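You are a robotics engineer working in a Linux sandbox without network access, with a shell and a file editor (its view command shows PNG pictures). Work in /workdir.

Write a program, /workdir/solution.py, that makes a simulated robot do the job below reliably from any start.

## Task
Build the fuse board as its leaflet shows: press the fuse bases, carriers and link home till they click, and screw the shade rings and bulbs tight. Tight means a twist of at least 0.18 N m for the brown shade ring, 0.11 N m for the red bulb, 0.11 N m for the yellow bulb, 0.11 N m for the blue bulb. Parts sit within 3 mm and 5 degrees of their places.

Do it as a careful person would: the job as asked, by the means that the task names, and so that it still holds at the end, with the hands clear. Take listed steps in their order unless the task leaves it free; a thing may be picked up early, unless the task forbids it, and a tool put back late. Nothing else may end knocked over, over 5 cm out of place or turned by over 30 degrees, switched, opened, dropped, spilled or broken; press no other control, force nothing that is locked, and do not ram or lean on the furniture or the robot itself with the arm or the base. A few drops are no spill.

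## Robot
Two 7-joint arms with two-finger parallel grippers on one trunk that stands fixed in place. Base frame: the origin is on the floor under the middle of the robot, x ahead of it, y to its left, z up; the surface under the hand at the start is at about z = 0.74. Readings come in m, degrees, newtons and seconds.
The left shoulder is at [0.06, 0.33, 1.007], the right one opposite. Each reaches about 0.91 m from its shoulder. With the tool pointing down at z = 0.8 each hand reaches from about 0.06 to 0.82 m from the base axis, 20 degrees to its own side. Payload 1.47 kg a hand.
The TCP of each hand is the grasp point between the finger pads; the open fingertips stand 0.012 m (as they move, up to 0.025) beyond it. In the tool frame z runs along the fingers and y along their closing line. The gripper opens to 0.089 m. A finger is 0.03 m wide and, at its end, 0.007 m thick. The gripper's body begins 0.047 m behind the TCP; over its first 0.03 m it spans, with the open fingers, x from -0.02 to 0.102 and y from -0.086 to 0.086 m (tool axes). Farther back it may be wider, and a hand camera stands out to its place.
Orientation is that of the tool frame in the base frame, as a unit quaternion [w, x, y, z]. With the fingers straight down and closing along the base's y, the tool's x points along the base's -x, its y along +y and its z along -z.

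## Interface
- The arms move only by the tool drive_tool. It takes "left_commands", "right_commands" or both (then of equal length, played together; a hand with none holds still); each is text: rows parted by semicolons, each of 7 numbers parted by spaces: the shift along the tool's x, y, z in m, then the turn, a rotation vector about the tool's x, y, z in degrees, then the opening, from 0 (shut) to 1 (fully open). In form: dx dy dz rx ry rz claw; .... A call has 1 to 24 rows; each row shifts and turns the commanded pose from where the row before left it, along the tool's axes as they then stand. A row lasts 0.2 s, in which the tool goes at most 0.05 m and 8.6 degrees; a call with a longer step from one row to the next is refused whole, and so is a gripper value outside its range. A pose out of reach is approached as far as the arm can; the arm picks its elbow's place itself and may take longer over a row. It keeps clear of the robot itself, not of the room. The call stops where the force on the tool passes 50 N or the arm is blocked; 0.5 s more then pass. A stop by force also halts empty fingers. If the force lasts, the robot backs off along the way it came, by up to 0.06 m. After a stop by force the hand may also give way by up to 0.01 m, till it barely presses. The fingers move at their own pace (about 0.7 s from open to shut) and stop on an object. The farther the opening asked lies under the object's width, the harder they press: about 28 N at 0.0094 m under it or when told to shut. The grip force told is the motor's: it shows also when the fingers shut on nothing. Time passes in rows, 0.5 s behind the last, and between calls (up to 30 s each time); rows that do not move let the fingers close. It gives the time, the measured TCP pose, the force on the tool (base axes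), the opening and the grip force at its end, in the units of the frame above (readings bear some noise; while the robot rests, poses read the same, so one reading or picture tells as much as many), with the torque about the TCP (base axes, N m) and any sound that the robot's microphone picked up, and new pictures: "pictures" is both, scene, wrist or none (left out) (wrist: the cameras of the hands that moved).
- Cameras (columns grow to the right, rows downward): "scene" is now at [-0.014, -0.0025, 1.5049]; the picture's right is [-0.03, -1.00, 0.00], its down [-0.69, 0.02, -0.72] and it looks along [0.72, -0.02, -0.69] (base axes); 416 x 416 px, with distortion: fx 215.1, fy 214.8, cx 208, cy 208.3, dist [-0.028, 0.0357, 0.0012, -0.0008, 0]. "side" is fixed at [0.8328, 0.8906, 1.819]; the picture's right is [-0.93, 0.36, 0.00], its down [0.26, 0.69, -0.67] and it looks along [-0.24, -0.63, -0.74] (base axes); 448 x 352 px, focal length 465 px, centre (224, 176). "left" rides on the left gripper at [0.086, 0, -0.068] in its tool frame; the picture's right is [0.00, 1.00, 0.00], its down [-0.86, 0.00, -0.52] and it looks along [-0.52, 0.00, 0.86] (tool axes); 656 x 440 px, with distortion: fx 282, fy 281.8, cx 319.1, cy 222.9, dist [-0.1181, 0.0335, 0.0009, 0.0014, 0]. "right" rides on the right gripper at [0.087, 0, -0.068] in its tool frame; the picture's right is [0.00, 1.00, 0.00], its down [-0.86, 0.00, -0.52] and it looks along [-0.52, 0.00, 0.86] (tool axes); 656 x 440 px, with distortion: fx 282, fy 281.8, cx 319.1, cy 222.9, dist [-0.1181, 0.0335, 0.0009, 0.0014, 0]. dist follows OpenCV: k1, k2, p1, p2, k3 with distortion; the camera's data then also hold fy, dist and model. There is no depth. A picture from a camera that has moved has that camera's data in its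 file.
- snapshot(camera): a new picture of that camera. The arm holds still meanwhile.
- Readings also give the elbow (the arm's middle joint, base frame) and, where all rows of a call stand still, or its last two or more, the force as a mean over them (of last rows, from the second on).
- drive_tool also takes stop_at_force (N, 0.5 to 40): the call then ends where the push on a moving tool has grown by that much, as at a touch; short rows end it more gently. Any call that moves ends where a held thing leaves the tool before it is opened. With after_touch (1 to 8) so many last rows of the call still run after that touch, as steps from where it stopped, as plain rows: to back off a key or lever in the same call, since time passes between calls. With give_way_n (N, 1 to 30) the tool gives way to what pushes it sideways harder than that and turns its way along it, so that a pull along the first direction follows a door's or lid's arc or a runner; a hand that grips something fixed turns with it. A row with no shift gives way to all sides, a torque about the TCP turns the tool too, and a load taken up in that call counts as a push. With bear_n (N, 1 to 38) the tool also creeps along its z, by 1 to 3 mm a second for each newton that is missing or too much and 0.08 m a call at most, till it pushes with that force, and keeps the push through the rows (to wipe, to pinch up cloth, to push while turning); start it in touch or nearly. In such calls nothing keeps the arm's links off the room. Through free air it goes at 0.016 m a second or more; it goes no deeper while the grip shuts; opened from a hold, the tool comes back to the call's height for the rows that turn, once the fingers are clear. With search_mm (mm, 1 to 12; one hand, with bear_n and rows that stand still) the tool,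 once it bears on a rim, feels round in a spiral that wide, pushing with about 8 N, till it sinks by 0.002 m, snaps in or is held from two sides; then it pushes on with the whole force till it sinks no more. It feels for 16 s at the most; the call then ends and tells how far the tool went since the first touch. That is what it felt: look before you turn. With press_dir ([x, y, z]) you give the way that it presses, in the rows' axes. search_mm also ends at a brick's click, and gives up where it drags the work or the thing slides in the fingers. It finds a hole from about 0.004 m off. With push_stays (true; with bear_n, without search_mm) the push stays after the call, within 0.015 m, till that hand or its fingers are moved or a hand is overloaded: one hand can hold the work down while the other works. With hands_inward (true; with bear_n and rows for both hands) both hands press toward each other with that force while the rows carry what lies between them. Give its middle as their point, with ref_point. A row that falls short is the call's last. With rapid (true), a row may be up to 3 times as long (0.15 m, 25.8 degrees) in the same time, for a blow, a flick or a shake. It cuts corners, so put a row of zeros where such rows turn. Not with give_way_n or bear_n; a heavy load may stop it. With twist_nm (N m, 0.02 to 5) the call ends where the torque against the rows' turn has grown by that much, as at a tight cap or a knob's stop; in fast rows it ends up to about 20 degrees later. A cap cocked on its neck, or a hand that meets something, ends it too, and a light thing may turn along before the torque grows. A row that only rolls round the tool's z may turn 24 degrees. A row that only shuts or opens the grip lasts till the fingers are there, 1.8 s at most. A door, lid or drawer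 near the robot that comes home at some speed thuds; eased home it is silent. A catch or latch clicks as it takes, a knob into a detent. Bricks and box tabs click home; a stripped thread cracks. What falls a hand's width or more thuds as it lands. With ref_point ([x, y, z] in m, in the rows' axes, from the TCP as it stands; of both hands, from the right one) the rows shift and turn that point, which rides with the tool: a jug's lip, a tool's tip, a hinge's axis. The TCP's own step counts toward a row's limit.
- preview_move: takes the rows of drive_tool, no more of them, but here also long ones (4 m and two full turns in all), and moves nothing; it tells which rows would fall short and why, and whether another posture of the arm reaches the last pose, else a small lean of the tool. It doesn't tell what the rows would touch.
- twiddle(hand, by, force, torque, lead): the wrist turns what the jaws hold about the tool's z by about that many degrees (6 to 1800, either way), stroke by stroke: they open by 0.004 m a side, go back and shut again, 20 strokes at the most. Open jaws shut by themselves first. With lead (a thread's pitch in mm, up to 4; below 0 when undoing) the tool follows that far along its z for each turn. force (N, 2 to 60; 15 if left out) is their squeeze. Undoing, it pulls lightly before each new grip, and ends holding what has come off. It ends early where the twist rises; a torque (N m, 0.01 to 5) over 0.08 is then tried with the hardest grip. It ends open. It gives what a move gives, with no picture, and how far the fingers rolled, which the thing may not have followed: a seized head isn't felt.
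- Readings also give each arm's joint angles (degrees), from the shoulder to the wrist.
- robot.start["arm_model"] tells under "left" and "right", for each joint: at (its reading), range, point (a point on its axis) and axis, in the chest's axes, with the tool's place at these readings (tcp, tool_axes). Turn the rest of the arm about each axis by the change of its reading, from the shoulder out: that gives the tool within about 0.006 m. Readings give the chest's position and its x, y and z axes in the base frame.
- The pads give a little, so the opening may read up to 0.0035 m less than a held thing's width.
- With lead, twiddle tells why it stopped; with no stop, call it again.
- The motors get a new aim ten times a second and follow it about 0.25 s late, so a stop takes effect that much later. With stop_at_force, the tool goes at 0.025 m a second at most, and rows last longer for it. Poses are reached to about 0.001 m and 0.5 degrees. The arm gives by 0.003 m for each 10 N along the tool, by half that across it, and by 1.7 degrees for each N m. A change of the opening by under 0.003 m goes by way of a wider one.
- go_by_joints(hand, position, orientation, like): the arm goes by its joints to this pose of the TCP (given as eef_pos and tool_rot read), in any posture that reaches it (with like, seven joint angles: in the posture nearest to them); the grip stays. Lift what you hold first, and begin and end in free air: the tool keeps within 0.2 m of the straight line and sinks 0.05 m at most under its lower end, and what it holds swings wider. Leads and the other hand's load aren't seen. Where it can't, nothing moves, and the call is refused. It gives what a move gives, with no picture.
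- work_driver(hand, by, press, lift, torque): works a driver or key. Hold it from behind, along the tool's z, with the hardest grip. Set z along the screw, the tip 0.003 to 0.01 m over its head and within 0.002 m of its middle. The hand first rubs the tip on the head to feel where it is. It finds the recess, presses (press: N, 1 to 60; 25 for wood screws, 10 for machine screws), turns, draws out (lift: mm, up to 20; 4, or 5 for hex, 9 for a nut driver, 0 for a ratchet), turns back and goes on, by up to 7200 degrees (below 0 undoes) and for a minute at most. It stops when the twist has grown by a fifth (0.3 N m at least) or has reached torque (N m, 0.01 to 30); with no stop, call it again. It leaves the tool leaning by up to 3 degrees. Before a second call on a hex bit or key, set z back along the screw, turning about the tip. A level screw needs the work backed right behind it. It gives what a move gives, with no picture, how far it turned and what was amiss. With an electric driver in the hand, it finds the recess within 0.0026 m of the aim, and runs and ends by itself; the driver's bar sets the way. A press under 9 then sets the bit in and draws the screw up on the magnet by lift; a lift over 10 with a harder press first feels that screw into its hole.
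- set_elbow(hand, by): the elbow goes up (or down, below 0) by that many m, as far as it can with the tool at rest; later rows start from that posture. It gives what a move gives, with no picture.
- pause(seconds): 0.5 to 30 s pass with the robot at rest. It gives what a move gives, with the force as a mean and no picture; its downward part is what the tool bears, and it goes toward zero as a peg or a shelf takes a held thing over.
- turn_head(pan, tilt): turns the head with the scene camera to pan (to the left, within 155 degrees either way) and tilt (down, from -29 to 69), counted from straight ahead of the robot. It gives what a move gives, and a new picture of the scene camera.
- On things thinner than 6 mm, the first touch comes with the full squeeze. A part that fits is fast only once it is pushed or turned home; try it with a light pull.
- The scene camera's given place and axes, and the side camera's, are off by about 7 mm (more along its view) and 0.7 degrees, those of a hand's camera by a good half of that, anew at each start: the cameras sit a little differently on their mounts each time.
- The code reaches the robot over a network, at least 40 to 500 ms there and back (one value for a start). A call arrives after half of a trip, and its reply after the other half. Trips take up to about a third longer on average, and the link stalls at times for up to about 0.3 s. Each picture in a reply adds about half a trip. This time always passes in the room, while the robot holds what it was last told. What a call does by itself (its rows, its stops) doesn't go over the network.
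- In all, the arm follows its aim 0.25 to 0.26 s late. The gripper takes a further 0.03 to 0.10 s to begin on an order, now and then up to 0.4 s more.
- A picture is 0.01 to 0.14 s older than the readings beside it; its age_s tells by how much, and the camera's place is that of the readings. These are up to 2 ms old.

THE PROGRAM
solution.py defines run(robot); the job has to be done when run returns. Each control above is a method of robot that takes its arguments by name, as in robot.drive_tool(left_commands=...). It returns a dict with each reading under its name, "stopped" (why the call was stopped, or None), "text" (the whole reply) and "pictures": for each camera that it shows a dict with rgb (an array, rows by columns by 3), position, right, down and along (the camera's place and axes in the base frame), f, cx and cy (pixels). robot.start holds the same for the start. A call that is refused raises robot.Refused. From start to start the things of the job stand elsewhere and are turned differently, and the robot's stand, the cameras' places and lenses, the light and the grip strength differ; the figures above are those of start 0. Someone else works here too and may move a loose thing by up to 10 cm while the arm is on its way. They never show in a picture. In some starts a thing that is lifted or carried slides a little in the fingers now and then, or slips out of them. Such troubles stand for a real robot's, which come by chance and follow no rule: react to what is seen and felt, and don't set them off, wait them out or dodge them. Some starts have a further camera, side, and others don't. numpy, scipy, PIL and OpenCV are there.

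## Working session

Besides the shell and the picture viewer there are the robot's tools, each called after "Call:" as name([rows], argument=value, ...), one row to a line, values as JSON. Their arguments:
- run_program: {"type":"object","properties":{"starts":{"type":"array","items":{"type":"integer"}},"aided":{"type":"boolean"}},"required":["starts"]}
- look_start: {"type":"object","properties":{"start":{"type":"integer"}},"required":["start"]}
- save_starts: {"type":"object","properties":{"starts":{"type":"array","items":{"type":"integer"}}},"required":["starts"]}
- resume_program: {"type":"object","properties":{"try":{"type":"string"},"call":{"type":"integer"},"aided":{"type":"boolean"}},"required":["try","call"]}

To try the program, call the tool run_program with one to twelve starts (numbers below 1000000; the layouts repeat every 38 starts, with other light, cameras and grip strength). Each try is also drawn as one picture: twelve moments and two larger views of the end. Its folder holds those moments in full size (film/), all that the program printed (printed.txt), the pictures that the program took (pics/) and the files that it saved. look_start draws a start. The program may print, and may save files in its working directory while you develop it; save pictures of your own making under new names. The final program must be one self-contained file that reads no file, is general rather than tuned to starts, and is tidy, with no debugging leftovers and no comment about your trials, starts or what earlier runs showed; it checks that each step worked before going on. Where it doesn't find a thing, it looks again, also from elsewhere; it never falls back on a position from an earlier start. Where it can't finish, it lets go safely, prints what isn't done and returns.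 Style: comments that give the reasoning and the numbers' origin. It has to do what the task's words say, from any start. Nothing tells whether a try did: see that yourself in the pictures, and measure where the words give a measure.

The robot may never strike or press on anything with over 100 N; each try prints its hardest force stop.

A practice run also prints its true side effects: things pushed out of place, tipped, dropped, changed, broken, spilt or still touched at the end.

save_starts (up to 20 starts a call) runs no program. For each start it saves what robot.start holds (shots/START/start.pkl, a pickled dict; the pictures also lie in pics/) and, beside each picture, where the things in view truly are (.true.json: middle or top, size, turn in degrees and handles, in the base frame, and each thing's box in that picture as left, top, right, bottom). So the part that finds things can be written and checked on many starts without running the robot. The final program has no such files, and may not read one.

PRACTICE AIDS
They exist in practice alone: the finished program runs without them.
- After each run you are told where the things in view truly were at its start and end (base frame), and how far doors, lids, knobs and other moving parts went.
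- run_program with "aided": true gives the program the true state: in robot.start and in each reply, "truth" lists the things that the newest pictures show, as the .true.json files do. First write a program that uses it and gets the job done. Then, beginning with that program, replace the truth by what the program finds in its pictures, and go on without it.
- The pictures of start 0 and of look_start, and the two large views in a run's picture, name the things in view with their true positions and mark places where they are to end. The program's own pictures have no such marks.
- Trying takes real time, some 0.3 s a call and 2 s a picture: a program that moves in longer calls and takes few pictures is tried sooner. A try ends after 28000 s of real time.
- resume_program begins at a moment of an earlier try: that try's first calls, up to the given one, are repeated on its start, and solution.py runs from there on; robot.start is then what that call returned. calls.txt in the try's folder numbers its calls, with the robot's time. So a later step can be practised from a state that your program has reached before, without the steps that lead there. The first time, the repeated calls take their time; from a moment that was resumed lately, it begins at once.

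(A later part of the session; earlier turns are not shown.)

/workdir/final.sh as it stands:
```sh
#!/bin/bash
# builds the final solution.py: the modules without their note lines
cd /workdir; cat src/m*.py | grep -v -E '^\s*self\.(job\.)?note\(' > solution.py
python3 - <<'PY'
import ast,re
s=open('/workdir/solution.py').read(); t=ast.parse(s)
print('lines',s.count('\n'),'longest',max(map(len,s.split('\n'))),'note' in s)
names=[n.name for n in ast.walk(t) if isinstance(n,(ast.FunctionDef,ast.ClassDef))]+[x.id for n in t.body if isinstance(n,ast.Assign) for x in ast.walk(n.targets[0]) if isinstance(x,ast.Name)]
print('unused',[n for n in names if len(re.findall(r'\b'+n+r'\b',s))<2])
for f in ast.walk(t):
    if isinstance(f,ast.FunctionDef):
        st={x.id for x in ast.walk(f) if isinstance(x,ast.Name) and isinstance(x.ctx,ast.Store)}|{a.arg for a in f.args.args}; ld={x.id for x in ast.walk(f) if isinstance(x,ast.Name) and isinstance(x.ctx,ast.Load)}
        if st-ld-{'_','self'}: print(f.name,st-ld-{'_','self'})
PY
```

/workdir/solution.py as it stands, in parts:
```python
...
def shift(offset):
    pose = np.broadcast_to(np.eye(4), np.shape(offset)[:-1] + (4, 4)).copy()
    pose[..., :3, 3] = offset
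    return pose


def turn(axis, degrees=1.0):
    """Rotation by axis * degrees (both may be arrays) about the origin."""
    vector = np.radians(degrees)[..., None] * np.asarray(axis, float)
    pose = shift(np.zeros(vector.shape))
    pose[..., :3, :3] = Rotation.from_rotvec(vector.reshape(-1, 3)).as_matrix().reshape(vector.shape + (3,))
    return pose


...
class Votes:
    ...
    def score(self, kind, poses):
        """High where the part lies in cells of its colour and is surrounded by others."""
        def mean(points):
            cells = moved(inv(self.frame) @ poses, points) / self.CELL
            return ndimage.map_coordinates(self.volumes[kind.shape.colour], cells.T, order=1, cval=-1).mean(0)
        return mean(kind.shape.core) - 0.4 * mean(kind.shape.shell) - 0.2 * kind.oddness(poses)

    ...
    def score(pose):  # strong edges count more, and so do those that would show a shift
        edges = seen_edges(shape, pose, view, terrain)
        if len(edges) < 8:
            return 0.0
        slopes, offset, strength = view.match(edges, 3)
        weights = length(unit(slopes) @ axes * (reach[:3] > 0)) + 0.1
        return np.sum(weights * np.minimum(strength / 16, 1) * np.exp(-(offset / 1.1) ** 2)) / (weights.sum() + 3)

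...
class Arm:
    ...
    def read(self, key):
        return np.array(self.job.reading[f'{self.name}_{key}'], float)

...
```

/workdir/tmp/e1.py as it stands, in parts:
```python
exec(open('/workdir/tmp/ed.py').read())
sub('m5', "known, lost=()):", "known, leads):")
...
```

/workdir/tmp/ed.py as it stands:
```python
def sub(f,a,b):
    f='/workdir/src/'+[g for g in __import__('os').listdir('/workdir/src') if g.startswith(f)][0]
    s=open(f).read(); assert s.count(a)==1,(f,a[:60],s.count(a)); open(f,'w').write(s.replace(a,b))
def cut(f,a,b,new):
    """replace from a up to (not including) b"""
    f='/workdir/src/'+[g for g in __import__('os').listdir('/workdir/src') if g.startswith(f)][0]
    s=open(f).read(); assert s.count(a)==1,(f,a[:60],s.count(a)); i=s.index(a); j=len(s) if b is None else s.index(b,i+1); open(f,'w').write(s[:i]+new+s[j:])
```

Call:
run_program(starts=[37,0,3,5,6,12,20,10,13], aided=true)

```text
start 37: the program ran to its end; ended at 1616 s after 780 calls; force stops 0; side effects: none; picture: runs/030_start37/film.png
truly, at the start (base frame, m): cream lamp dome middle [0.553, -0.2, 0.764], turned 155.0 degrees; cream lamp dome middle [0.553, -0.282, 0.764], turned 90.0 degrees; cream lamp dome middle [0.447, -0.227, 0.764], turned 161.0 degrees; large fuse base middle [0.409, 0.083, 0.762], turned -48.0 degrees; large fuse carrier middle [0.638, 0.22, 0.773], turned -90.0 degrees; brown shade ring middle [0.646, -0.21, 0.758], turned 179.0 degrees; red bulb middle [0.748, -0.354, 0.789], turned -6.0 degrees; medium fuse base middle [0.513, 0.22, 0.765], turned -90.0 degrees; medium fuse carrier middle [0.644, 0.385, 0.771], turned -92.0 degrees; brown shade ring middle [0.345, -0.298, 0.746], turned 80.0 degrees; yellow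 bulb middle [0.693, -0.443, 0.777], turned -4.0 degrees; small fuse base middle [0.404, 0.184, 0.751], turned -147.0 degrees; small fuse carrier middle [0.495, 0.339, 0.764], turned 100.0 degrees; brown shade ring middle [0.521, -0.389, 0.758], turned 153.0 degrees; blue bulb middle [0.713, -0.204, 0.792], turned 90.0 degrees; black neutral link middle [0.741, 0.125, 0.764], turned 14.0 degrees
truly, at the end (base frame, m): cream lamp dome middle [0.639, 0.108, 0.794], turned -145.0 degrees; cream lamp dome middle [0.637, -0.064, 0.794], turned 33.0 degrees; cream lamp dome middle [0.638, 0.022, 0.794], turned 134.0 degrees; large fuse base middle [0.539, 0.11, 0.797], turned -90.0 degrees; large fuse carrier middle [0.538, 0.11, 0.819], turned -90.0 degrees; brown shade ring middle [0.639, 0.109, 0.812], turned -113.0 degrees; red bulb middle [0.639, 0.109, 0.839], turned -125.0 degrees; medium fuse base middle [0.538, 0.023, 0.795], turned 89.0 degrees; medium fuse carrier middle [0.538, 0.023, 0.815], turned -91.0 degrees; brown shade ring middle [0.638, 0.022, 0.812], turned 30.0 degrees; yellow bulb middle [0.638, 0.022, 0.839], turned 23.0 degrees; small fuse base middle [0.537, -0.064, 0.793], turned -90.0 degrees; small fuse carrier middle [0.538, -0.064, 0.811], turned 90.0 degrees; brown shade ring middle [0.637, -0.065, 0.812], turned 25.0 degrees; blue bulb middle [0.637, -0.065, 0.839], turned 172.0 degrees; black neutral link middle [0.537, -0.123, 0.806], turned 90.0 degrees
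fast 16 calls 779 cpu 102 MB 322 troubles 0

start 0: the program ran to its end; ended at 1641 s after 821 calls; force stops 0; side effects: none; picture: runs/030_start0/film.png
truly, at the start (base frame, m): cream lamp dome middle [0.548, -0.21, 0.764], turned 90.0 degrees; cream lamp dome middle [0.62, -0.446, 0.752], turned 136.0 degrees; cream lamp dome middle [0.466, -0.328, 0.758], turned -65.0 degrees; large fuse base middle [0.542, 0.322, 0.767], turned -87.0 degrees; large fuse carrier middle [0.657, 0.268, 0.768], turned 157.0 degrees; brown shade ring middle [0.407, -0.103, 0.746], turned -6.0 degrees; red bulb middle [0.792, -0.141, 0.789], turned 171.0 degrees; medium fuse base middle [0.464, 0.079, 0.76], turned -111.0 degrees; medium fuse carrier middle [0.681, 0.39, 0.766], turned 91.0 degrees; brown shade ring middle [0.719, -0.447, 0.746], turned -38.0 degrees; yellow bulb middle [0.573, -0.295, 0.789], turned 54.0 degrees; small fuse base middle [0.546, 0.38, 0.763], turned 87.0 degrees; small fuse carrier middle [0.777, 0.377, 0.764], turned -100.0 degrees; brown shade ring middle [0.617, -0.226, 0.758], turned -89.0 degrees; blue bulb middle [0.798, -0.241, 0.789], turned 164.0 degrees; black neutral link middle [0.593, 0.261, 0.763], turned 65.0 degrees
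truly, at the end (base frame, m): cream lamp dome middle [0.688, 0.109, 0.794], turned 63.0 degrees; cream lamp dome middle [0.688, -0.065, 0.794], turned 148.0 degrees; cream lamp dome middle [0.688, 0.022, 0.794], turned 70.0 degrees; large fuse base middle [0.589, 0.11, 0.797], turned -90.0 degrees; large fuse carrier middle [0.589, 0.11, 0.82], turned -90.0 degrees; brown shade ring middle [0.689, 0.023, 0.812], turned -58.0 degrees; red bulb middle [0.689, 0.11, 0.839], turned 26.0 degrees; medium fuse base middle [0.589, 0.023, 0.795], turned -90.0 degrees; medium fuse carrier middle [0.589, 0.023, 0.815], turned 90.0 degrees; brown shade ring middle [0.689, -0.064, 0.812], turned 148.0 degrees; yellow bulb middle [0.689, 0.023, 0.839], turned 174.0 degrees; small fuse base middle [0.589, -0.064, 0.793], turned 90.0 degrees; small fuse carrier middle [0.589, -0.064, 0.811], turned -90.0 degrees; brown shade ring middle [0.689, 0.11, 0.812], turned 105.0 degrees; blue bulb middle [0.689, -0.064, 0.839], turned -24.0 degrees; black neutral link middle [0.589, -0.123, 0.806], turned -90.0 degrees
fast 16 calls 820 cpu 102 MB 327 troubles 0

start 3: the program ran to its end; ended at 1504 s after 812 calls; force stops 0; side effects: none; picture: runs/030_start3/film.png
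truly, at the start (base frame, m): cream lamp dome middle [0.511, -0.169, 0.752], turned 139.0 degrees; cream lamp dome middle [0.6, -0.448, 0.752], turned 75.0 degrees; cream lamp dome middle [0.516, -0.055, 0.758], turned -136.0 degrees; large fuse base middle [0.508, 0.219, 0.761], turned -158.0 degrees; large fuse carrier middle [0.811, 0.276, 0.773], turned -101.0 degrees; brown shade ring middle [0.67, -0.306, 0.758], turned -179.0 degrees; red bulb middle [0.721, -0.425, 0.777], turned -65.0 degrees; medium fuse base middle [0.522, 0.09, 0.753], turned -179.0 degrees; medium fuse carrier middle [0.792, 0.357, 0.771], turned 22.0 degrees; brown shade ring middle [0.539, -0.277, 0.757], turned -4.0 degrees; yellow bulb middle [0.52, -0.35, 0.777], turned 52.0 degrees; small fuse base middle [0.511, 0.339, 0.757], turned 68.0 degrees; small fuse carrier middle [0.602, 0.267, 0.764], turned -107.0 degrees; brown shade ring middle [0.824, -0.466, 0.746], turned -118.0 degrees; blue bulb middle [0.845, -0.031, 0.789], turned 98.0 degrees; black neutral link middle [0.695, 0.343, 0.763], turned 39.0 degrees
truly, at the end (base frame, m): cream lamp dome middle [0.74, 0.021, 0.794], turned 13.0 degrees; cream lamp dome middle [0.738, -0.065, 0.794], turned 148.0 degrees; cream lamp dome middle [0.739, 0.11, 0.794], turned -37.0 degrees; large fuse base middle [0.639, 0.109, 0.797], turned -90.0 degrees; large fuse carrier middle [0.64, 0.109, 0.819], turned -90.0 degrees; brown shade ring middle [0.739, 0.022, 0.812], turned 111.0 degrees; red bulb middle [0.739, 0.109, 0.839], turned 61.0 degrees; medium fuse base middle [0.639, 0.022, 0.795], turned 90.0 degrees; medium fuse carrier middle [0.64, 0.022, 0.815], turned -90.0 degrees; brown shade ring middle [0.739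, 0.109, 0.812], turned 102.0 degrees; yellow bulb middle [0.739, 0.022, 0.839], turned -2.0 degrees; small fuse base middle [0.639, -0.065, 0.793], turned -90.0 degrees; small fuse carrier middle [0.639, -0.065, 0.811], turned 90.0 degrees; brown shade ring middle [0.739, -0.065, 0.812], turned -6.0 degrees; blue bulb middle [0.739, -0.065, 0.839], turned -53.0 degrees; black neutral link middle [0.639, -0.124, 0.806], turned 89.0 degrees
fast 16 calls 805 cpu 109 MB 341 troubles 2

start 5: the program ran to its end; ended at 1468 s after 780 calls; force stops 0; side effects: none; picture: runs/030_start5/film.png
truly, at the start (base frame, m): cream lamp dome middle [0.521, -0.205, 0.764], turned 82.0 degrees; cream lamp dome middle [0.461, -0.118, 0.752], turned 17.0 degrees; cream lamp dome middle [0.587, -0.38, 0.764], turned 170.0 degrees; large fuse base middle [0.562, 0.301, 0.767], turned 95.0 degrees; large fuse carrier middle [0.461, 0.031, 0.759], turned 11.0 degrees; brown shade ring middle [0.785, 0.062, 0.758], turned -7.0 degrees; red bulb middle [0.477, -0.357, 0.777], turned 157.0 degrees; medium fuse base middle [0.563, 0.22, 0.765], turned -90.0 degrees; medium fuse carrier middle [0.461, 0.269, 0.759], turned -136.0 degrees; brown shade ring middle [0.612, -0.221, 0.758], turned 116.0 degrees; yellow bulb middle [0.76, -0.424, 0.777], turned 177.0 degrees; small fuse base middle [0.563, 0.355, 0.763], turned -90.0 degrees; small fuse carrier middle [0.462, 0.183, 0.752], turned 173.0 degrees; brown shade ring middle [0.711, -0.2, 0.758], turned 90.0 degrees; blue bulb middle [0.448, -0.274, 0.777], turned -162.0 degrees; black neutral link middle [0.787, 0.336, 0.763], turned -39.0 degrees
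truly, at the end (base frame, m): cream lamp dome middle [0.687, 0.022, 0.794], turned 91.0 degrees; cream lamp dome middle [0.688, 0.11, 0.794], turned -7.0 degrees; cream lamp dome middle [0.688, -0.064, 0.794], turned -14.0 degrees; large fuse base middle [0.588, 0.109, 0.797], turned 90.0 degrees; large fuse carrier middle [0.588, 0.109, 0.819], turned 90.0 degrees; brown shade ring middle [0.688, -0.065, 0.812], turned -23.0 degrees; red bulb middle [0.688, 0.109, 0.839], turned 5.0 degrees; medium fuse base middle [0.588, 0.022, 0.795], turned 90.0 degrees; medium fuse carrier middle [0.588, 0.022, 0.815], turned 90.0 degrees; brown shade ring middle [0.688, 0.022, 0.812], turned 161.0 degrees; yellow bulb middle [0.688, 0.022, 0.839], turned 137.0 degrees; small fuse base middle [0.588, -0.065, 0.793], turned 90.0 degrees; small fuse carrier middle [0.587, -0.065, 0.811], turned 90.0 degrees; brown shade ring middle [0.688, 0.109, 0.812], turned 151.0 degrees; blue bulb middle [0.688, -0.065, 0.839], turned 93.0 degrees; black neutral link middle [0.588, -0.124, 0.806], turned -90.0 degrees
fast 16 calls 777 cpu 87 MB 326 troubles 0

start 6: the program ran to its end; ended at 1671 s after 766 calls; force stops 0; side effects: none; picture: runs/030_start6/film.png
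truly, at the start (base frame, m): cream lamp dome middle [0.449, -0.128, 0.752], turned -95.0 degrees; cream lamp dome middle [0.639, -0.364, 0.759], turned 103.0 degrees; cream lamp dome middle [0.728, -0.369, 0.758], turned 43.0 degrees; large fuse base middle [0.534, 0.288, 0.767], turned 79.0 degrees; large fuse carrier middle [0.665, 0.338, 0.769], turned -156.0 degrees; brown shade ring middle [0.654, -0.151, 0.758], turned 169.0 degrees; red bulb middle [0.763, -0.23, 0.792], turned 90.0 degrees; medium fuse base middle [0.474, 0.057, 0.761], turned -138.0 degrees; medium fuse carrier middle [0.465, 0.39, 0.759], turned -33.0 degrees; brown shade ring middle [0.649, -0.269, 0.758], turned 0.0 degrees; yellow bulb middle [0.779, -0.068, 0.789], turned 15.0 degrees; small fuse base middle [0.538, 0.382, 0.763], turned -2.0 degrees; small fuse carrier middle [0.785, 0.052, 0.771], turned -53.0 degrees; brown shade ring middle [0.351, -0.295, 0.746], turned 164.0 degrees; blue bulb middle [0.505, -0.242, 0.789], turned 113.0 degrees; black neutral link middle [0.787, 0.234, 0.763], turned 144.0 degrees
truly, at the end (base frame, m): cream lamp dome middle [0.688, 0.161, 0.794], turned -156.0 degrees; cream lamp dome middle [0.688, 0.073, 0.794], turned -179.0 degrees; cream lamp dome middle [0.688, -0.014, 0.794], turned 75.0 degrees; large fuse base middle [0.588, 0.16, 0.797], turned 90.0 degrees; large fuse carrier middle [0.589, 0.16, 0.819], turned -90.0 degrees; brown shade ring middle [0.688, 0.16, 0.812], turned 153.0 degrees; red bulb middle [0.688, 0.16, 0.839], turned -101.0 degrees; medium fuse base middle [0.588, 0.073, 0.795], turned 90.0 degrees; medium fuse carrier middle [0.589, 0.073, 0.815], turned -90.0 degrees; brown shade ring middle [0.688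, 0.073, 0.812], turned -70.0 degrees; yellow bulb middle [0.688, 0.073, 0.839], turned -126.0 degrees; small fuse base middle [0.588, -0.014, 0.793], turned -90.0 degrees; small fuse carrier middle [0.589, -0.014, 0.811], turned -90.0 degrees; brown shade ring middle [0.688, -0.014, 0.812], turned 144.0 degrees; blue bulb middle [0.688, -0.014, 0.839], turned -40.0 degrees; black neutral link middle [0.588, -0.073, 0.806], turned 90.0 degrees
fast 16 calls 764 cpu 96 MB 326 troubles 0

start 12: the program ran to its end; ended at 1565 s after 772 calls; force stops 0; side effects: none; picture: runs/030_start12/film.png
truly, at the start (base frame, m): cream lamp dome middle [0.406, -0.036, 0.752], turned -78.0 degrees; cream lamp dome middle [0.735, -0.051, 0.764], turned -73.0 degrees; cream lamp dome middle [0.447, -0.356, 0.764], turned -91.0 degrees; large fuse base middle [0.604, 0.351, 0.767], turned 167.0 degrees; large fuse carrier middle [0.596, 0.213, 0.772], turned -64.0 degrees; brown shade ring middle [0.602, -0.208, 0.758], turned 60.0 degrees; red bulb middle [0.419, -0.232, 0.777], turned -18.0 degrees; medium fuse base middle [0.418, 0.136, 0.76], turned -58.0 degrees; medium fuse carrier middle [0.412, 0.257, 0.759], turned 121.0 degrees; brown shade ring middle [0.667, -0.434, 0.746], turned -77.0 degrees; yellow bulb middle [0.563, -0.318, 0.789], turned -61.0 degrees; small fuse base middle [0.513, 0.305, 0.763], turned -91.0 degrees; small fuse carrier middle [0.684, 0.263, 0.764], turned -116.0 degrees; brown shade ring middle [0.399, -0.431, 0.746], turned 12.0 degrees; blue bulb middle [0.598, -0.453, 0.777], turned 4.0 degrees; black neutral link middle [0.717, 0.355, 0.763], turned -134.0 degrees
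truly, at the end (base frame, m): cream lamp dome middle [0.637, 0.022, 0.794], turned -105.0 degrees; cream lamp dome middle [0.638, 0.11, 0.794], turned -76.0 degrees; cream lamp dome middle [0.637, -0.065, 0.794], turned -164.0 degrees; large fuse base middle [0.539, 0.11, 0.797], turned -90.0 degrees; large fuse carrier middle [0.539, 0.11, 0.819], turned -90.0 degrees; brown shade ring middle [0.639, 0.109, 0.812], turned 146.0 degrees; red bulb middle [0.639, 0.109, 0.839], turned 38.0 degrees; medium fuse base middle [0.538, 0.023, 0.795], turned -90.0 degrees; medium fuse carrier middle [0.538, 0.023, 0.815], turned 90.0 degrees; brown shade ring middle [0.638, 0.022, 0.812], turned 38.0 degrees; yellow bulb middle [0.638, 0.022, 0.839], turned 127.0 degrees; small fuse base middle [0.537, -0.064, 0.793], turned -90.0 degrees; small fuse carrier middle [0.538, -0.064, 0.811], turned 90.0 degrees; brown shade ring middle [0.637, -0.065, 0.812], turned 67.0 degrees; blue bulb middle [0.637, -0.065, 0.839], turned -14.0 degrees; black neutral link middle [0.537, -0.123, 0.806], turned -91.0 degrees
fast 16 calls 771 cpu 90 MB 321 troubles 0

start 20: the program ran to its end; ended at 1595 s after 842 calls; force stops 0; side effects: none; picture: runs/030_start20/film.png
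truly, at the start (base frame, m): cream lamp dome middle [0.42, -0.334, 0.759], turned 171.0 degrees; cream lamp dome middle [0.519, -0.269, 0.764], turned 0.0 degrees; cream lamp dome middle [0.442, -0.431, 0.752], turned 32.0 degrees; large fuse base middle [0.399, 0.127, 0.761], turned 124.0 degrees; large fuse carrier middle [0.7, 0.213, 0.771], turned -92.0 degrees; brown shade ring middle [0.537, -0.456, 0.746], turned 157.0 degrees; red bulb middle [0.773, -0.439, 0.759], turned -13.0 degrees; medium fuse base middle [0.546, 0.213, 0.765], turned 164.0 degrees; medium fuse carrier middle [0.638, 0.355, 0.773], turned -90.0 degrees; brown shade ring middle [0.599, -0.198, 0.758], turned 165.0 degrees; yellow bulb middle [0.576, -0.364, 0.789], turned -128.0 degrees; small fuse base middle [0.736, 0.332, 0.763], turned -4.0 degrees; small fuse carrier middle [0.393, 0.327, 0.752], turned -124.0 degrees; brown shade ring middle [0.445, -0.189, 0.758], turned 4.0 degrees; blue bulb middle [0.654, -0.275, 0.789], turned -59.0 degrees; black neutral link middle [0.608, 0.29, 0.764], turned -28.0 degrees
truly, at the end (base frame, m): cream lamp dome middle [0.637, 0.024, 0.794], turned -163.0 degrees; cream lamp dome middle [0.637, 0.111, 0.794], turned 19.0 degrees; cream lamp dome middle [0.638, -0.062, 0.794], turned 136.0 degrees; large fuse base middle [0.538, 0.11, 0.797], turned 90.0 degrees; large fuse carrier middle [0.538, 0.11, 0.819], turned -90.0 degrees; brown shade ring middle [0.638, -0.063, 0.812], turned -51.0 degrees; red bulb middle [0.638, 0.111, 0.839], turned 165.0 degrees; medium fuse base middle [0.538, 0.023, 0.795], turned -90.0 degrees; medium fuse carrier middle [0.538, 0.023, 0.815], turned -90.0 degrees; brown shade ring middle [0.638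, 0.111, 0.812], turned -23.0 degrees; yellow bulb middle [0.638, 0.024, 0.839], turned 65.0 degrees; small fuse base middle [0.538, -0.064, 0.793], turned -90.0 degrees; small fuse carrier middle [0.539, -0.064, 0.811], turned 90.0 degrees; brown shade ring middle [0.638, 0.024, 0.812], turned -144.0 degrees; blue bulb middle [0.638, -0.063, 0.839], turned 43.0 degrees; black neutral link middle [0.539, -0.123, 0.806], turned -89.0 degrees
fast 16 calls 841 cpu 168 MB 328 troubles 2

start 10: the program ran to its end; ended at 1539 s after 746 calls; force stops 0; side effects: none; picture: runs/030_start10/film.png
truly, at the start (base frame, m): cream lamp dome middle [0.426, -0.352, 0.758], turned -137.0 degrees; cream lamp dome middle [0.42, -0.018, 0.759], turned -172.0 degrees; cream lamp dome middle [0.409, -0.127, 0.752], turned -87.0 degrees; large fuse base middle [0.713, 0.278, 0.767], turned 74.0 degrees; large fuse carrier middle [0.728, 0.144, 0.771], turned 174.0 degrees; brown shade ring middle [0.311, -0.212, 0.746], turned -43.0 degrees; red bulb middle [0.576, -0.395, 0.777], turned -92.0 degrees; medium fuse base middle [0.409, 0.343, 0.758], turned -28.0 degrees; medium fuse carrier middle [0.638, 0.405, 0.773], turned -90.0 degrees; brown shade ring middle [0.538, -0.291, 0.758], turned 3.0 degrees; yellow bulb middle [0.728, -0.042, 0.789], turned -58.0 degrees; small fuse base middle [0.412, 0.148, 0.757], turned -117.0 degrees; small fuse carrier middle [0.573, 0.402, 0.764], turned 46.0 degrees; brown shade ring middle [0.712, -0.406, 0.746], turned 44.0 degrees; blue bulb middle [0.486, -0.208, 0.789], turned -87.0 degrees; black neutral link middle [0.736, 0.395, 0.763], turned -143.0 degrees
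truly, at the end (base frame, m): cream lamp dome middle [0.636, -0.015, 0.794], turned 36.0 degrees; cream lamp dome middle [0.636, 0.159, 0.794], turned 14.0 degrees; cream lamp dome middle [0.637, 0.072, 0.794], turned -115.0 degrees; large fuse base middle [0.537, 0.159, 0.797], turned 90.0 degrees; large fuse carrier middle [0.537, 0.159, 0.82], turned -90.0 degrees; brown shade ring middle [0.637, 0.072, 0.812], turned 169.0 degrees; red bulb middle [0.637, 0.159, 0.839], turned -92.0 degrees; medium fuse base middle [0.537, 0.072, 0.795], turned 90.0 degrees; medium fuse carrier middle [0.537, 0.072, 0.816], turned -90.0 degrees; brown shade ring middle [0.637, 0.159, 0.812], turned 4.0 degrees; yellow bulb middle [0.637, 0.072, 0.839], turned 148.0 degrees; small fuse base middle [0.537, -0.015, 0.793], turned 90.0 degrees; small fuse carrier middle [0.537, -0.015, 0.812], turned 90.0 degrees; brown shade ring middle [0.637, -0.015, 0.812], turned -128.0 degrees; blue bulb middle [0.637, -0.015, 0.839], turned -13.0 degrees; black neutral link middle [0.537, -0.074, 0.806], turned 89.0 degrees
fast 16 calls 743 cpu 101 MB 326 troubles 0

start 13: the program ran to its end; ended at 1614 s after 783 calls; force stops 0; side effects: none; picture: runs/030_start13/film.png
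truly, at the start (base frame, m): cream lamp dome middle [0.415, 0.048, 0.758], turned 107.0 degrees; cream lamp dome middle [0.427, -0.115, 0.76], turned 17.0 degrees; cream lamp dome middle [0.453, -0.383, 0.761], turned -153.0 degrees; large fuse base middle [0.513, 0.287, 0.767], turned -90.0 degrees; large fuse carrier middle [0.637, 0.365, 0.773], turned 66.0 degrees; brown shade ring middle [0.734, -0.079, 0.758], turned -82.0 degrees; red bulb middle [0.507, -0.279, 0.789], turned 21.0 degrees; medium fuse base middle [0.726, 0.184, 0.765], turned -15.0 degrees; medium fuse carrier middle [0.414, 0.171, 0.754], turned 0.0 degrees; brown shade ring middle [0.5, -0.469, 0.746], turned 83.0 degrees; yellow bulb middle [0.711, -0.43, 0.777], turned 163.0 degrees; small fuse base middle [0.41, 0.338, 0.751], turned 56.0 degrees; small fuse carrier middle [0.426, 0.269, 0.759], turned 168.0 degrees; brown shade ring middle [0.438, -0.28, 0.757], turned -3.0 degrees; blue bulb middle [0.74, -0.148, 0.789], turned -108.0 degrees; black neutral link middle [0.68, 0.306, 0.763], turned 49.0 degrees
truly, at the end (base frame, m): cream lamp dome middle [0.637, 0.11, 0.794], turned -128.0 degrees; cream lamp dome middle [0.637, 0.023, 0.794], turned -43.0 degrees; cream lamp dome middle [0.637, -0.064, 0.794], turned 178.0 degrees; large fuse base middle [0.538, 0.11, 0.797], turned -90.0 degrees; large fuse carrier middle [0.538, 0.11, 0.819], turned -90.0 degrees; brown shade ring middle [0.638, 0.11, 0.812], turned -13.0 degrees; red bulb middle [0.638, 0.11, 0.839], turned -3.0 degrees; medium fuse base middle [0.538, 0.023, 0.795], turned -90.0 degrees; medium fuse carrier middle [0.538, 0.023, 0.815], turned -90.0 degrees; brown shade ring middle [0.637, -0.064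, 0.812], turned -97.0 degrees; yellow bulb middle [0.638, 0.023, 0.839], turned -162.0 degrees; small fuse base middle [0.537, -0.064, 0.793], turned -90.0 degrees; small fuse carrier middle [0.538, -0.064, 0.811], turned -90.0 degrees; brown shade ring middle [0.638, 0.023, 0.812], turned -75.0 degrees; blue bulb middle [0.637, -0.064, 0.839], turned 93.0 degrees; black neutral link middle [0.537, -0.123, 0.806], turned 90.0 degrees
fast 16 calls 779 cpu 93 MB 326 troubles 1
```

```bash
cd /workdir; for d in runs/030_start*; do echo "== $d $(grep -c ' move ' $d/notes.txt) moves"; grep -E "PRINT|HEARD|STOP|press_home|replan| gone " $d/notes.txt | grep -v -E "PRINT fast|: clicked|: seated|: tight at|: pressed home" | cut -c1-130 | uniq -c | head -14; grep -o "tight at [0-9.]*" $d/notes.txt | awk '{printf "%s ",$3}'; grep " turned " $d/notes.txt | awk '{printf "%d ",$3}'; echo; done; grep -h " confirm " runs/0{29,30}*/notes.txt | awk '{printf "%.1f\n",$3}' | sort | uniq -c | tr '\n' ' '; echo; grep -h " seat " runs/030*/notes.txt | awk '{printf "%.1f\n",$3}' | sort | uniq -c | tr '\n' ' '
```

```text
== runs/030_start0 20 moves
0.43 0.43 0.48 0.41 0.46 0.47 1080 997 1012 840 840 885 
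== runs/030_start10 18 moves
      1 111 HEARD heard: pop
      1 125 press_home large fuse base True [-0.01  0.11 -7.5 ]
0.64 0.44 0.43 0.45 0.54 0.68 1020 1020 1020 847 840 825 
== runs/030_start12 18 moves
0.51 0.51 0.49 0.36 0.42 0.50 1012 1012 1005 825 825 840 
== runs/030_start13 19 moves
      1 PRINT Trying again: the large fuse base is not where it was
0.61 0.59 0.47 0.38 0.50 0.61 990 1020 1020 832 825 832 
== runs/030_start20 20 moves
      1 PRINT Trying again: the lamp dome has slid too far in the fingers
      1 286 replan True 4.70
      1 PRINT Trying again: the blue bulb is not where it was
0.58 0.54 0.92 0.43 0.46 0.56 1005 1065 1012 825 840 825 
== runs/030_start3 20 moves
      1 276 press_home small fuse base False [ 1.05 -0.38 -7.57]
      1 PRINT Trying again: the lamp dome is not where it was
      1 PRINT Trying again: the red bulb has slid too far in the fingers
      1 602 replan True 6.36
0.50 0.54 0.50 0.61 0.45 0.79 1005 1035 1027 817 870 885 
== runs/030_start37 19 moves
0.45 0.46 0.47 0.55 0.71 0.45 997 1020 1020 847 825 817 
== runs/030_start5 18 moves
      1 216 press_home large fuse base False [ 1.19 -0.11 -8.17]
      1 236 HEARD heard: pop
      1 247 press_home medium fuse base True [-0.12 -0.1  -8.07]
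0.45 0.51 0.43 0.51 0.43 0.51 1042 997 1005 825 840 832 
== runs/030_start6 17 moves
0.47 0.55 0.50 0.51 0.37 0.47 1035 1012 1005 892 855 825 
      1 0.0       3 0.1       1 0.2       3 0.4      27 0.5      60 0.6     121 0.7     112 0.8       5 0.9 
     27 0.5      49 0.6       5 0.7 
```

```bash
cd /workdir && ./final.sh && grep -n -i -E "trial|truth|debug|earlier|open\(|pickle|/workdir|layout" solution.py; grep -n -E "^# -{20}" -B3 solution.py | head -60; sed -n 1,30p solution.py
```

```text
lines 1907 longest 120 False
unused ['run']
842:                trials = pose @ shift(steps[0]) @ turn(steps[1], 2.5)
843:                best = np.argsort(-self.score(kind, trials))[:6]
24-    """A step did not go as planned; the job looks again and makes a new plan."""
25-
26-
27:# ---------------------------------------------------------------- geometry
--
119-    return np.vstack([segment(a, b, int(length(b - a) / spacing) + 2) for a, b in zip(ring, np.roll(ring, -1, 0))])
120-
121-
122:# ---------------------------------------------------------------- the kit and the bench
--
331-LEAFLET_FOOT, LEAFLET_SLOPE = 202.5, 1.74  # the leaflets lean back from behind the rail
332-
333-
334:# ---------------------------------------------------------------- arm and hand
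--
495-        return self.above(points, 7).min(-1) - 10
496-
497-
498:# ---------------------------------------------------------------- pictures
--
741-    return terrain.above(rays, 0).min(1) > -1
742-
743-
744:# ---------------------------------------------------------------- finding parts
--
1013-                leads.append(best)
1014-    return found
1015-
1016:# ---------------------------------------------------------------- moving an arm
--
1274-        if abs(joints - self.joints).max() > 15:
1275-            self.travel(self.chain.forward(joints)[0], joints, terrain)
1276-
1277:# ---------------------------------------------------------------- planning grips and routes
--
1457-    return best[1:]
1458-
1459-
1460:# ---------------------------------------------------------------- the job
"""Builds the fuse board in the leaflet's order: bases, link and carriers, domes, rings, bulbs.

The hand cameras are calibrated on the board's print, and the parts are found by matching their
shapes to several pictures. Each part is picked with a grip that also suits its place; where there
is none, it is first set down elsewhere, turned or within the other arm's reach.

Lengths are in mm, angles in degrees, poses are 4x4 matrices in the robot's base frame.
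"""
import heapq
import itertools
import re

import cv2
import numpy as np
from scipy import ndimage
from scipy.spatial.transform import Rotation

cv2.setNumThreads(1)
X, Y, Z = np.eye(3)
inv = np.linalg.inv


class Trouble(Exception):
    """A step did not go as planned; the job looks again and makes a new plan."""


# ---------------------------------------------------------------- geometry

def length(v):
    return np.sqrt(np.sum(np.square(v), axis=-1))
```

```bash
cd /workdir && python3 - <<'EOF'
exec(open('/workdir/tmp/ed.py').read())
sub('m5','''                trials = pose @ shift(steps[0]) @ turn(steps[1], 2.5)
                best = np.argsort(-self.score(kind, trials))[:6]
''','''                best = np.argsort(-self.score(kind, pose @ shift(steps[0]) @ turn(steps[1], 2.5)))[:6]
''')
sub('m6','''
# ---------------------------------------------------------------- moving an arm''','''

# ---------------------------------------------------------------- moving an arm''')
sub('m7','''
# ---------------------------------------------------------------- planning grips''','''

# ---------------------------------------------------------------- planning grips''')
EOF
./final.sh; sed -n 122,235p solution.py
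```

```text
lines 1908 longest 120 False
unused ['run']
# ---------------------------------------------------------------- the kit and the bench
# All sizes in this section are those of the things themselves, measured in close pictures and by touch.

UNSURE, LIGHT, DARK, GREY, RED, YELLOW, BLUE, BARE, BEIGE = range(9)  # what a pixel shows; brass is yellow
VOXELS = (100, 100, 90)  # 1 mm cells about a shape's middle


def box_edges(box, rounding):
    """Points on a box's edges, each with the edge's direction, the normals of its two faces, and its rounding."""
    edges = []
    for axis, sides in itertools.product(range(3), grid((0, 1), (0, 1))):
        ends, across, span = box.T.copy(), [(axis + 1) % 3, (axis + 2) % 3], np.ptp(box[axis])
        ends[:, across] = box[across, sides.astype(int)]
        if span > 4:  # shorter ones span too few pixels to be found
            points, normals = segment(*ends, int(span / 5) + 2), np.eye(3)[across] * (2 * sides[:, None] - 1)
            edges.append(np.hstack([points, np.tile(np.r_[normals.ravel(), rounding], (len(points), 1))]))
    return edges


class Shape:
    """A solid made of boxes (x0, x1, y0, y1, z0, z1), or turned from a profile of (radius, z) points.
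    Paint is a list of (box, colour); marks are edges that are only printed or sunk into the surface."""

    def __init__(self, colour, boxes=(), profile=(), creases=(), paint=(), marks=(), roundings=(0,)):
        self.colour, self.boxes, self.profile = colour, np.array(boxes, float), np.array(profile, float)
        self.round = len(profile) > 0
        cells = grid(*[np.arange(n) - n / 2 + 0.5 for n in VOXELS])

        def within(box, radius=0.0):
            return length(cells - np.clip(cells, box[0::2] + radius, box[1::2] - radius)) <= 0.85 * radius

        edges = [np.hstack([mark, np.tile(np.r_[Z, Z, 0], (len(mark), 1))]) for mark in marks]
        if self.round:
            section = np.zeros((900, 720), np.uint8)
            cv2.fillPoly(section, [np.round(10 * (self.profile + (0, 45))).astype(np.int32)], 1)
            solid = section[(10 * (cells[:, 2] + 45)).astype(int), (10 * length(cells[:, :2])).astype(int)] > 0
            self.hull = np.vstack([circle(r, z, 24)[:, :3] for r, z in profile])
            edges += [np.hstack([circle(*profile[i], 28), np.zeros((28, 7))]) for i in creases]
        else:
            solid = np.any([within(box, radius) for box, radius in zip(self.boxes, roundings)], 0)
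            self.hull = np.vstack([corners(box) for box in self.boxes])
            for box, radius in zip(self.boxes, roundings):
                edges += box_edges(box.reshape(3, 2) + (radius, -radius), radius)
        colours = solid * np.uint8(colour)
        for box, tint in paint:
            colours[solid & within(np.array(box))] = tint
        self.cells = colours.reshape(VOXELS)
        self.edges = np.vstack(edges) if edges else np.zeros((0, 13))
        skin = solid & ~np.all([np.roll(self.cells, s, a) for a in range(3) for s in (-1, 1)], 0).ravel()
        self.skin, self.skin_colours = cells[skin], colours[skin]
        self.sparse = np.vstack([self.hull, self.skin[::len(self.skin) // 90]])
        probes = np.random.default_rng(0).uniform(self.hull.min(0) - 7, self.hull.max(0) + 7, (4000, 3))
        near = {gap: self.contains(probes[:, None] + gap * unit(grid(*[(-1, 0, 1)] * 3))) for gap in (0.9, 3, 6)}
        self.core = spread_out(probes[near[0.9].all(1)], 70)  # points inside it, and points 3 to 6 mm outside
        self.shell = spread_out(probes[near[6].any(1) & ~near[3].any(1)], 70)

    def contains(self, points):
        index = np.clip(points + np.array(VOXELS) / 2, 0, np.array(VOXELS) - 1).astype(int)
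        return self.cells[index[..., 0], index[..., 1], index[..., 2]] > 0

    def outline(self, eye):
        """The edge points (with directions) that can be seen from a point in the shape's frame."""
        edges, sight = self.edges, unit(eye - self.edges[:, :3])
        if self.round:  # add the points where the line of sight grazes the curved wall
            a, b = self.profile, np.roll(self.profile, -1, 0)
            r, z = np.vstack([0.75 * a + 0.25 * b, 0.25 * a + 0.75 * b]).T
            dr, dz = np.tile(unit(b - a), (2, 1)).T
            cosine = (dz * r - dr * (z - eye[2])) / (dz * length(eye[:2]) + 1e-9)
            edges = edges[:, :6]
            for side in (-1, 1):
                angle = np.arctan2(eye[1], eye[0]) + side * np.arccos(np.clip(cosine, -1, 1))
                c, s = np.cos(angle), np.sin(angle)
                edges = np.vstack([edges, np.c_[r * c, r * s, z, dr * c, dr * s, dz][(abs(cosine) < 1) & (dz > 0)]])
            if self.colour >= RED:  # a bulb's glass is a ball, whose outline is a circle from any side
                near = GLOBE_RADIUS / length(eye - GLOBE)
                rim = circle(GLOBE_RADIUS * np.sqrt(1 - near ** 2), GLOBE_RADIUS * near, 36)
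                rim = carried(shift(GLOBE) @ inv(upright(eye - GLOBE)), rim)
                edges = np.vstack([edges[edges[:, 2] < 3], rim[rim[:, 2] > 3]])
        else:  # a rounded edge shows where the line of sight grazes it, or else along its middle
            normals = edges[:, 6:9], edges[:, 9:12]
            first, second = (dot(sight, normal)[:, None] for normal in normals)
            grazed = np.where(first * second < 0, abs(second) * normals[0] + abs(first) * normals[1], sum(normals))
            edges = np.hstack([edges[:, :3] + edges[:, 12:] * unit(grazed), edges[:, 3:6]])
            edges = edges[np.maximum(first, second)[:, 0] > 0.05]
        rays = edges[:, None, :3] + unit(eye - edges[:, :3])[:, None] * np.arange(1.5, 70, 1.5)[:, None]
        return edges[self.contains(rays).sum(1) < (3 if self.round else 2)]


class Kind:
    """What a part is and how it is fitted. `homes` are its places in the board's frame. It meets the rim
    of its place `entry` mm above home, and the thread, if it has one, `thread` mm above. `faces` are
    the boxes that the pads may close on, each with its axis; `stances` the turns in which it can be set down."""

    def __init__(self, name, stage, shape, homes, entry, faces, stances, thread=0.0, twist=0.0):
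        self.name, self.stage, self.shape, self.homes = name, stage, shape, homes
        self.entry, self.stances, self.thread, self.twist = entry, turn(stances), thread, twist
        self.perches = []  # poses on the board in which it may be set down too
        self.grips = np.concatenate([grips_on(shape, axis, np.array(box)) for axis, box in faces])
        self.symmetry = turn(Z, np.arange(0, 360, 15 if shape.round else 180))
        tilts = np.radians(np.arange(0, 181, 15))
        ups = np.vstack([circle(np.sin(a), np.cos(a), int(24 * np.sin(a)) + 1)[:, :3] for a in tilts])
        if shape.round:  # the ways it may lie, 15 degrees apart; long parts do not stand on end
            self.rests = inv(upright(ups[ups[:, 2] > -0.3]))
        else:
            ups = ups[(abs(ups[:, 1]) < 0.55) & (ups[:, 0] > -0.01) & (ups[:, 2] > (-0.1 if stage == BASE else -2))]
            self.rests = (turn(Z, np.arange(0, 360, 15))[:, None] @ upright(ups)).reshape(-1, 4, 4)

    def oddness(self, poses):
        """0 where the part leans as it usually does (the mat's edge adds up to 20 degrees), up to 1 where not."""
        usual = np.r_[0, lean(self.stances) * (self.stage in (CARRIER, BULB))]
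        return np.clip(abs(lean(poses)[..., None] - usual).min(-1) / 15 - 1.2, 0, 1)


def centred(width, depth, z0, z1, y=0.0):
```

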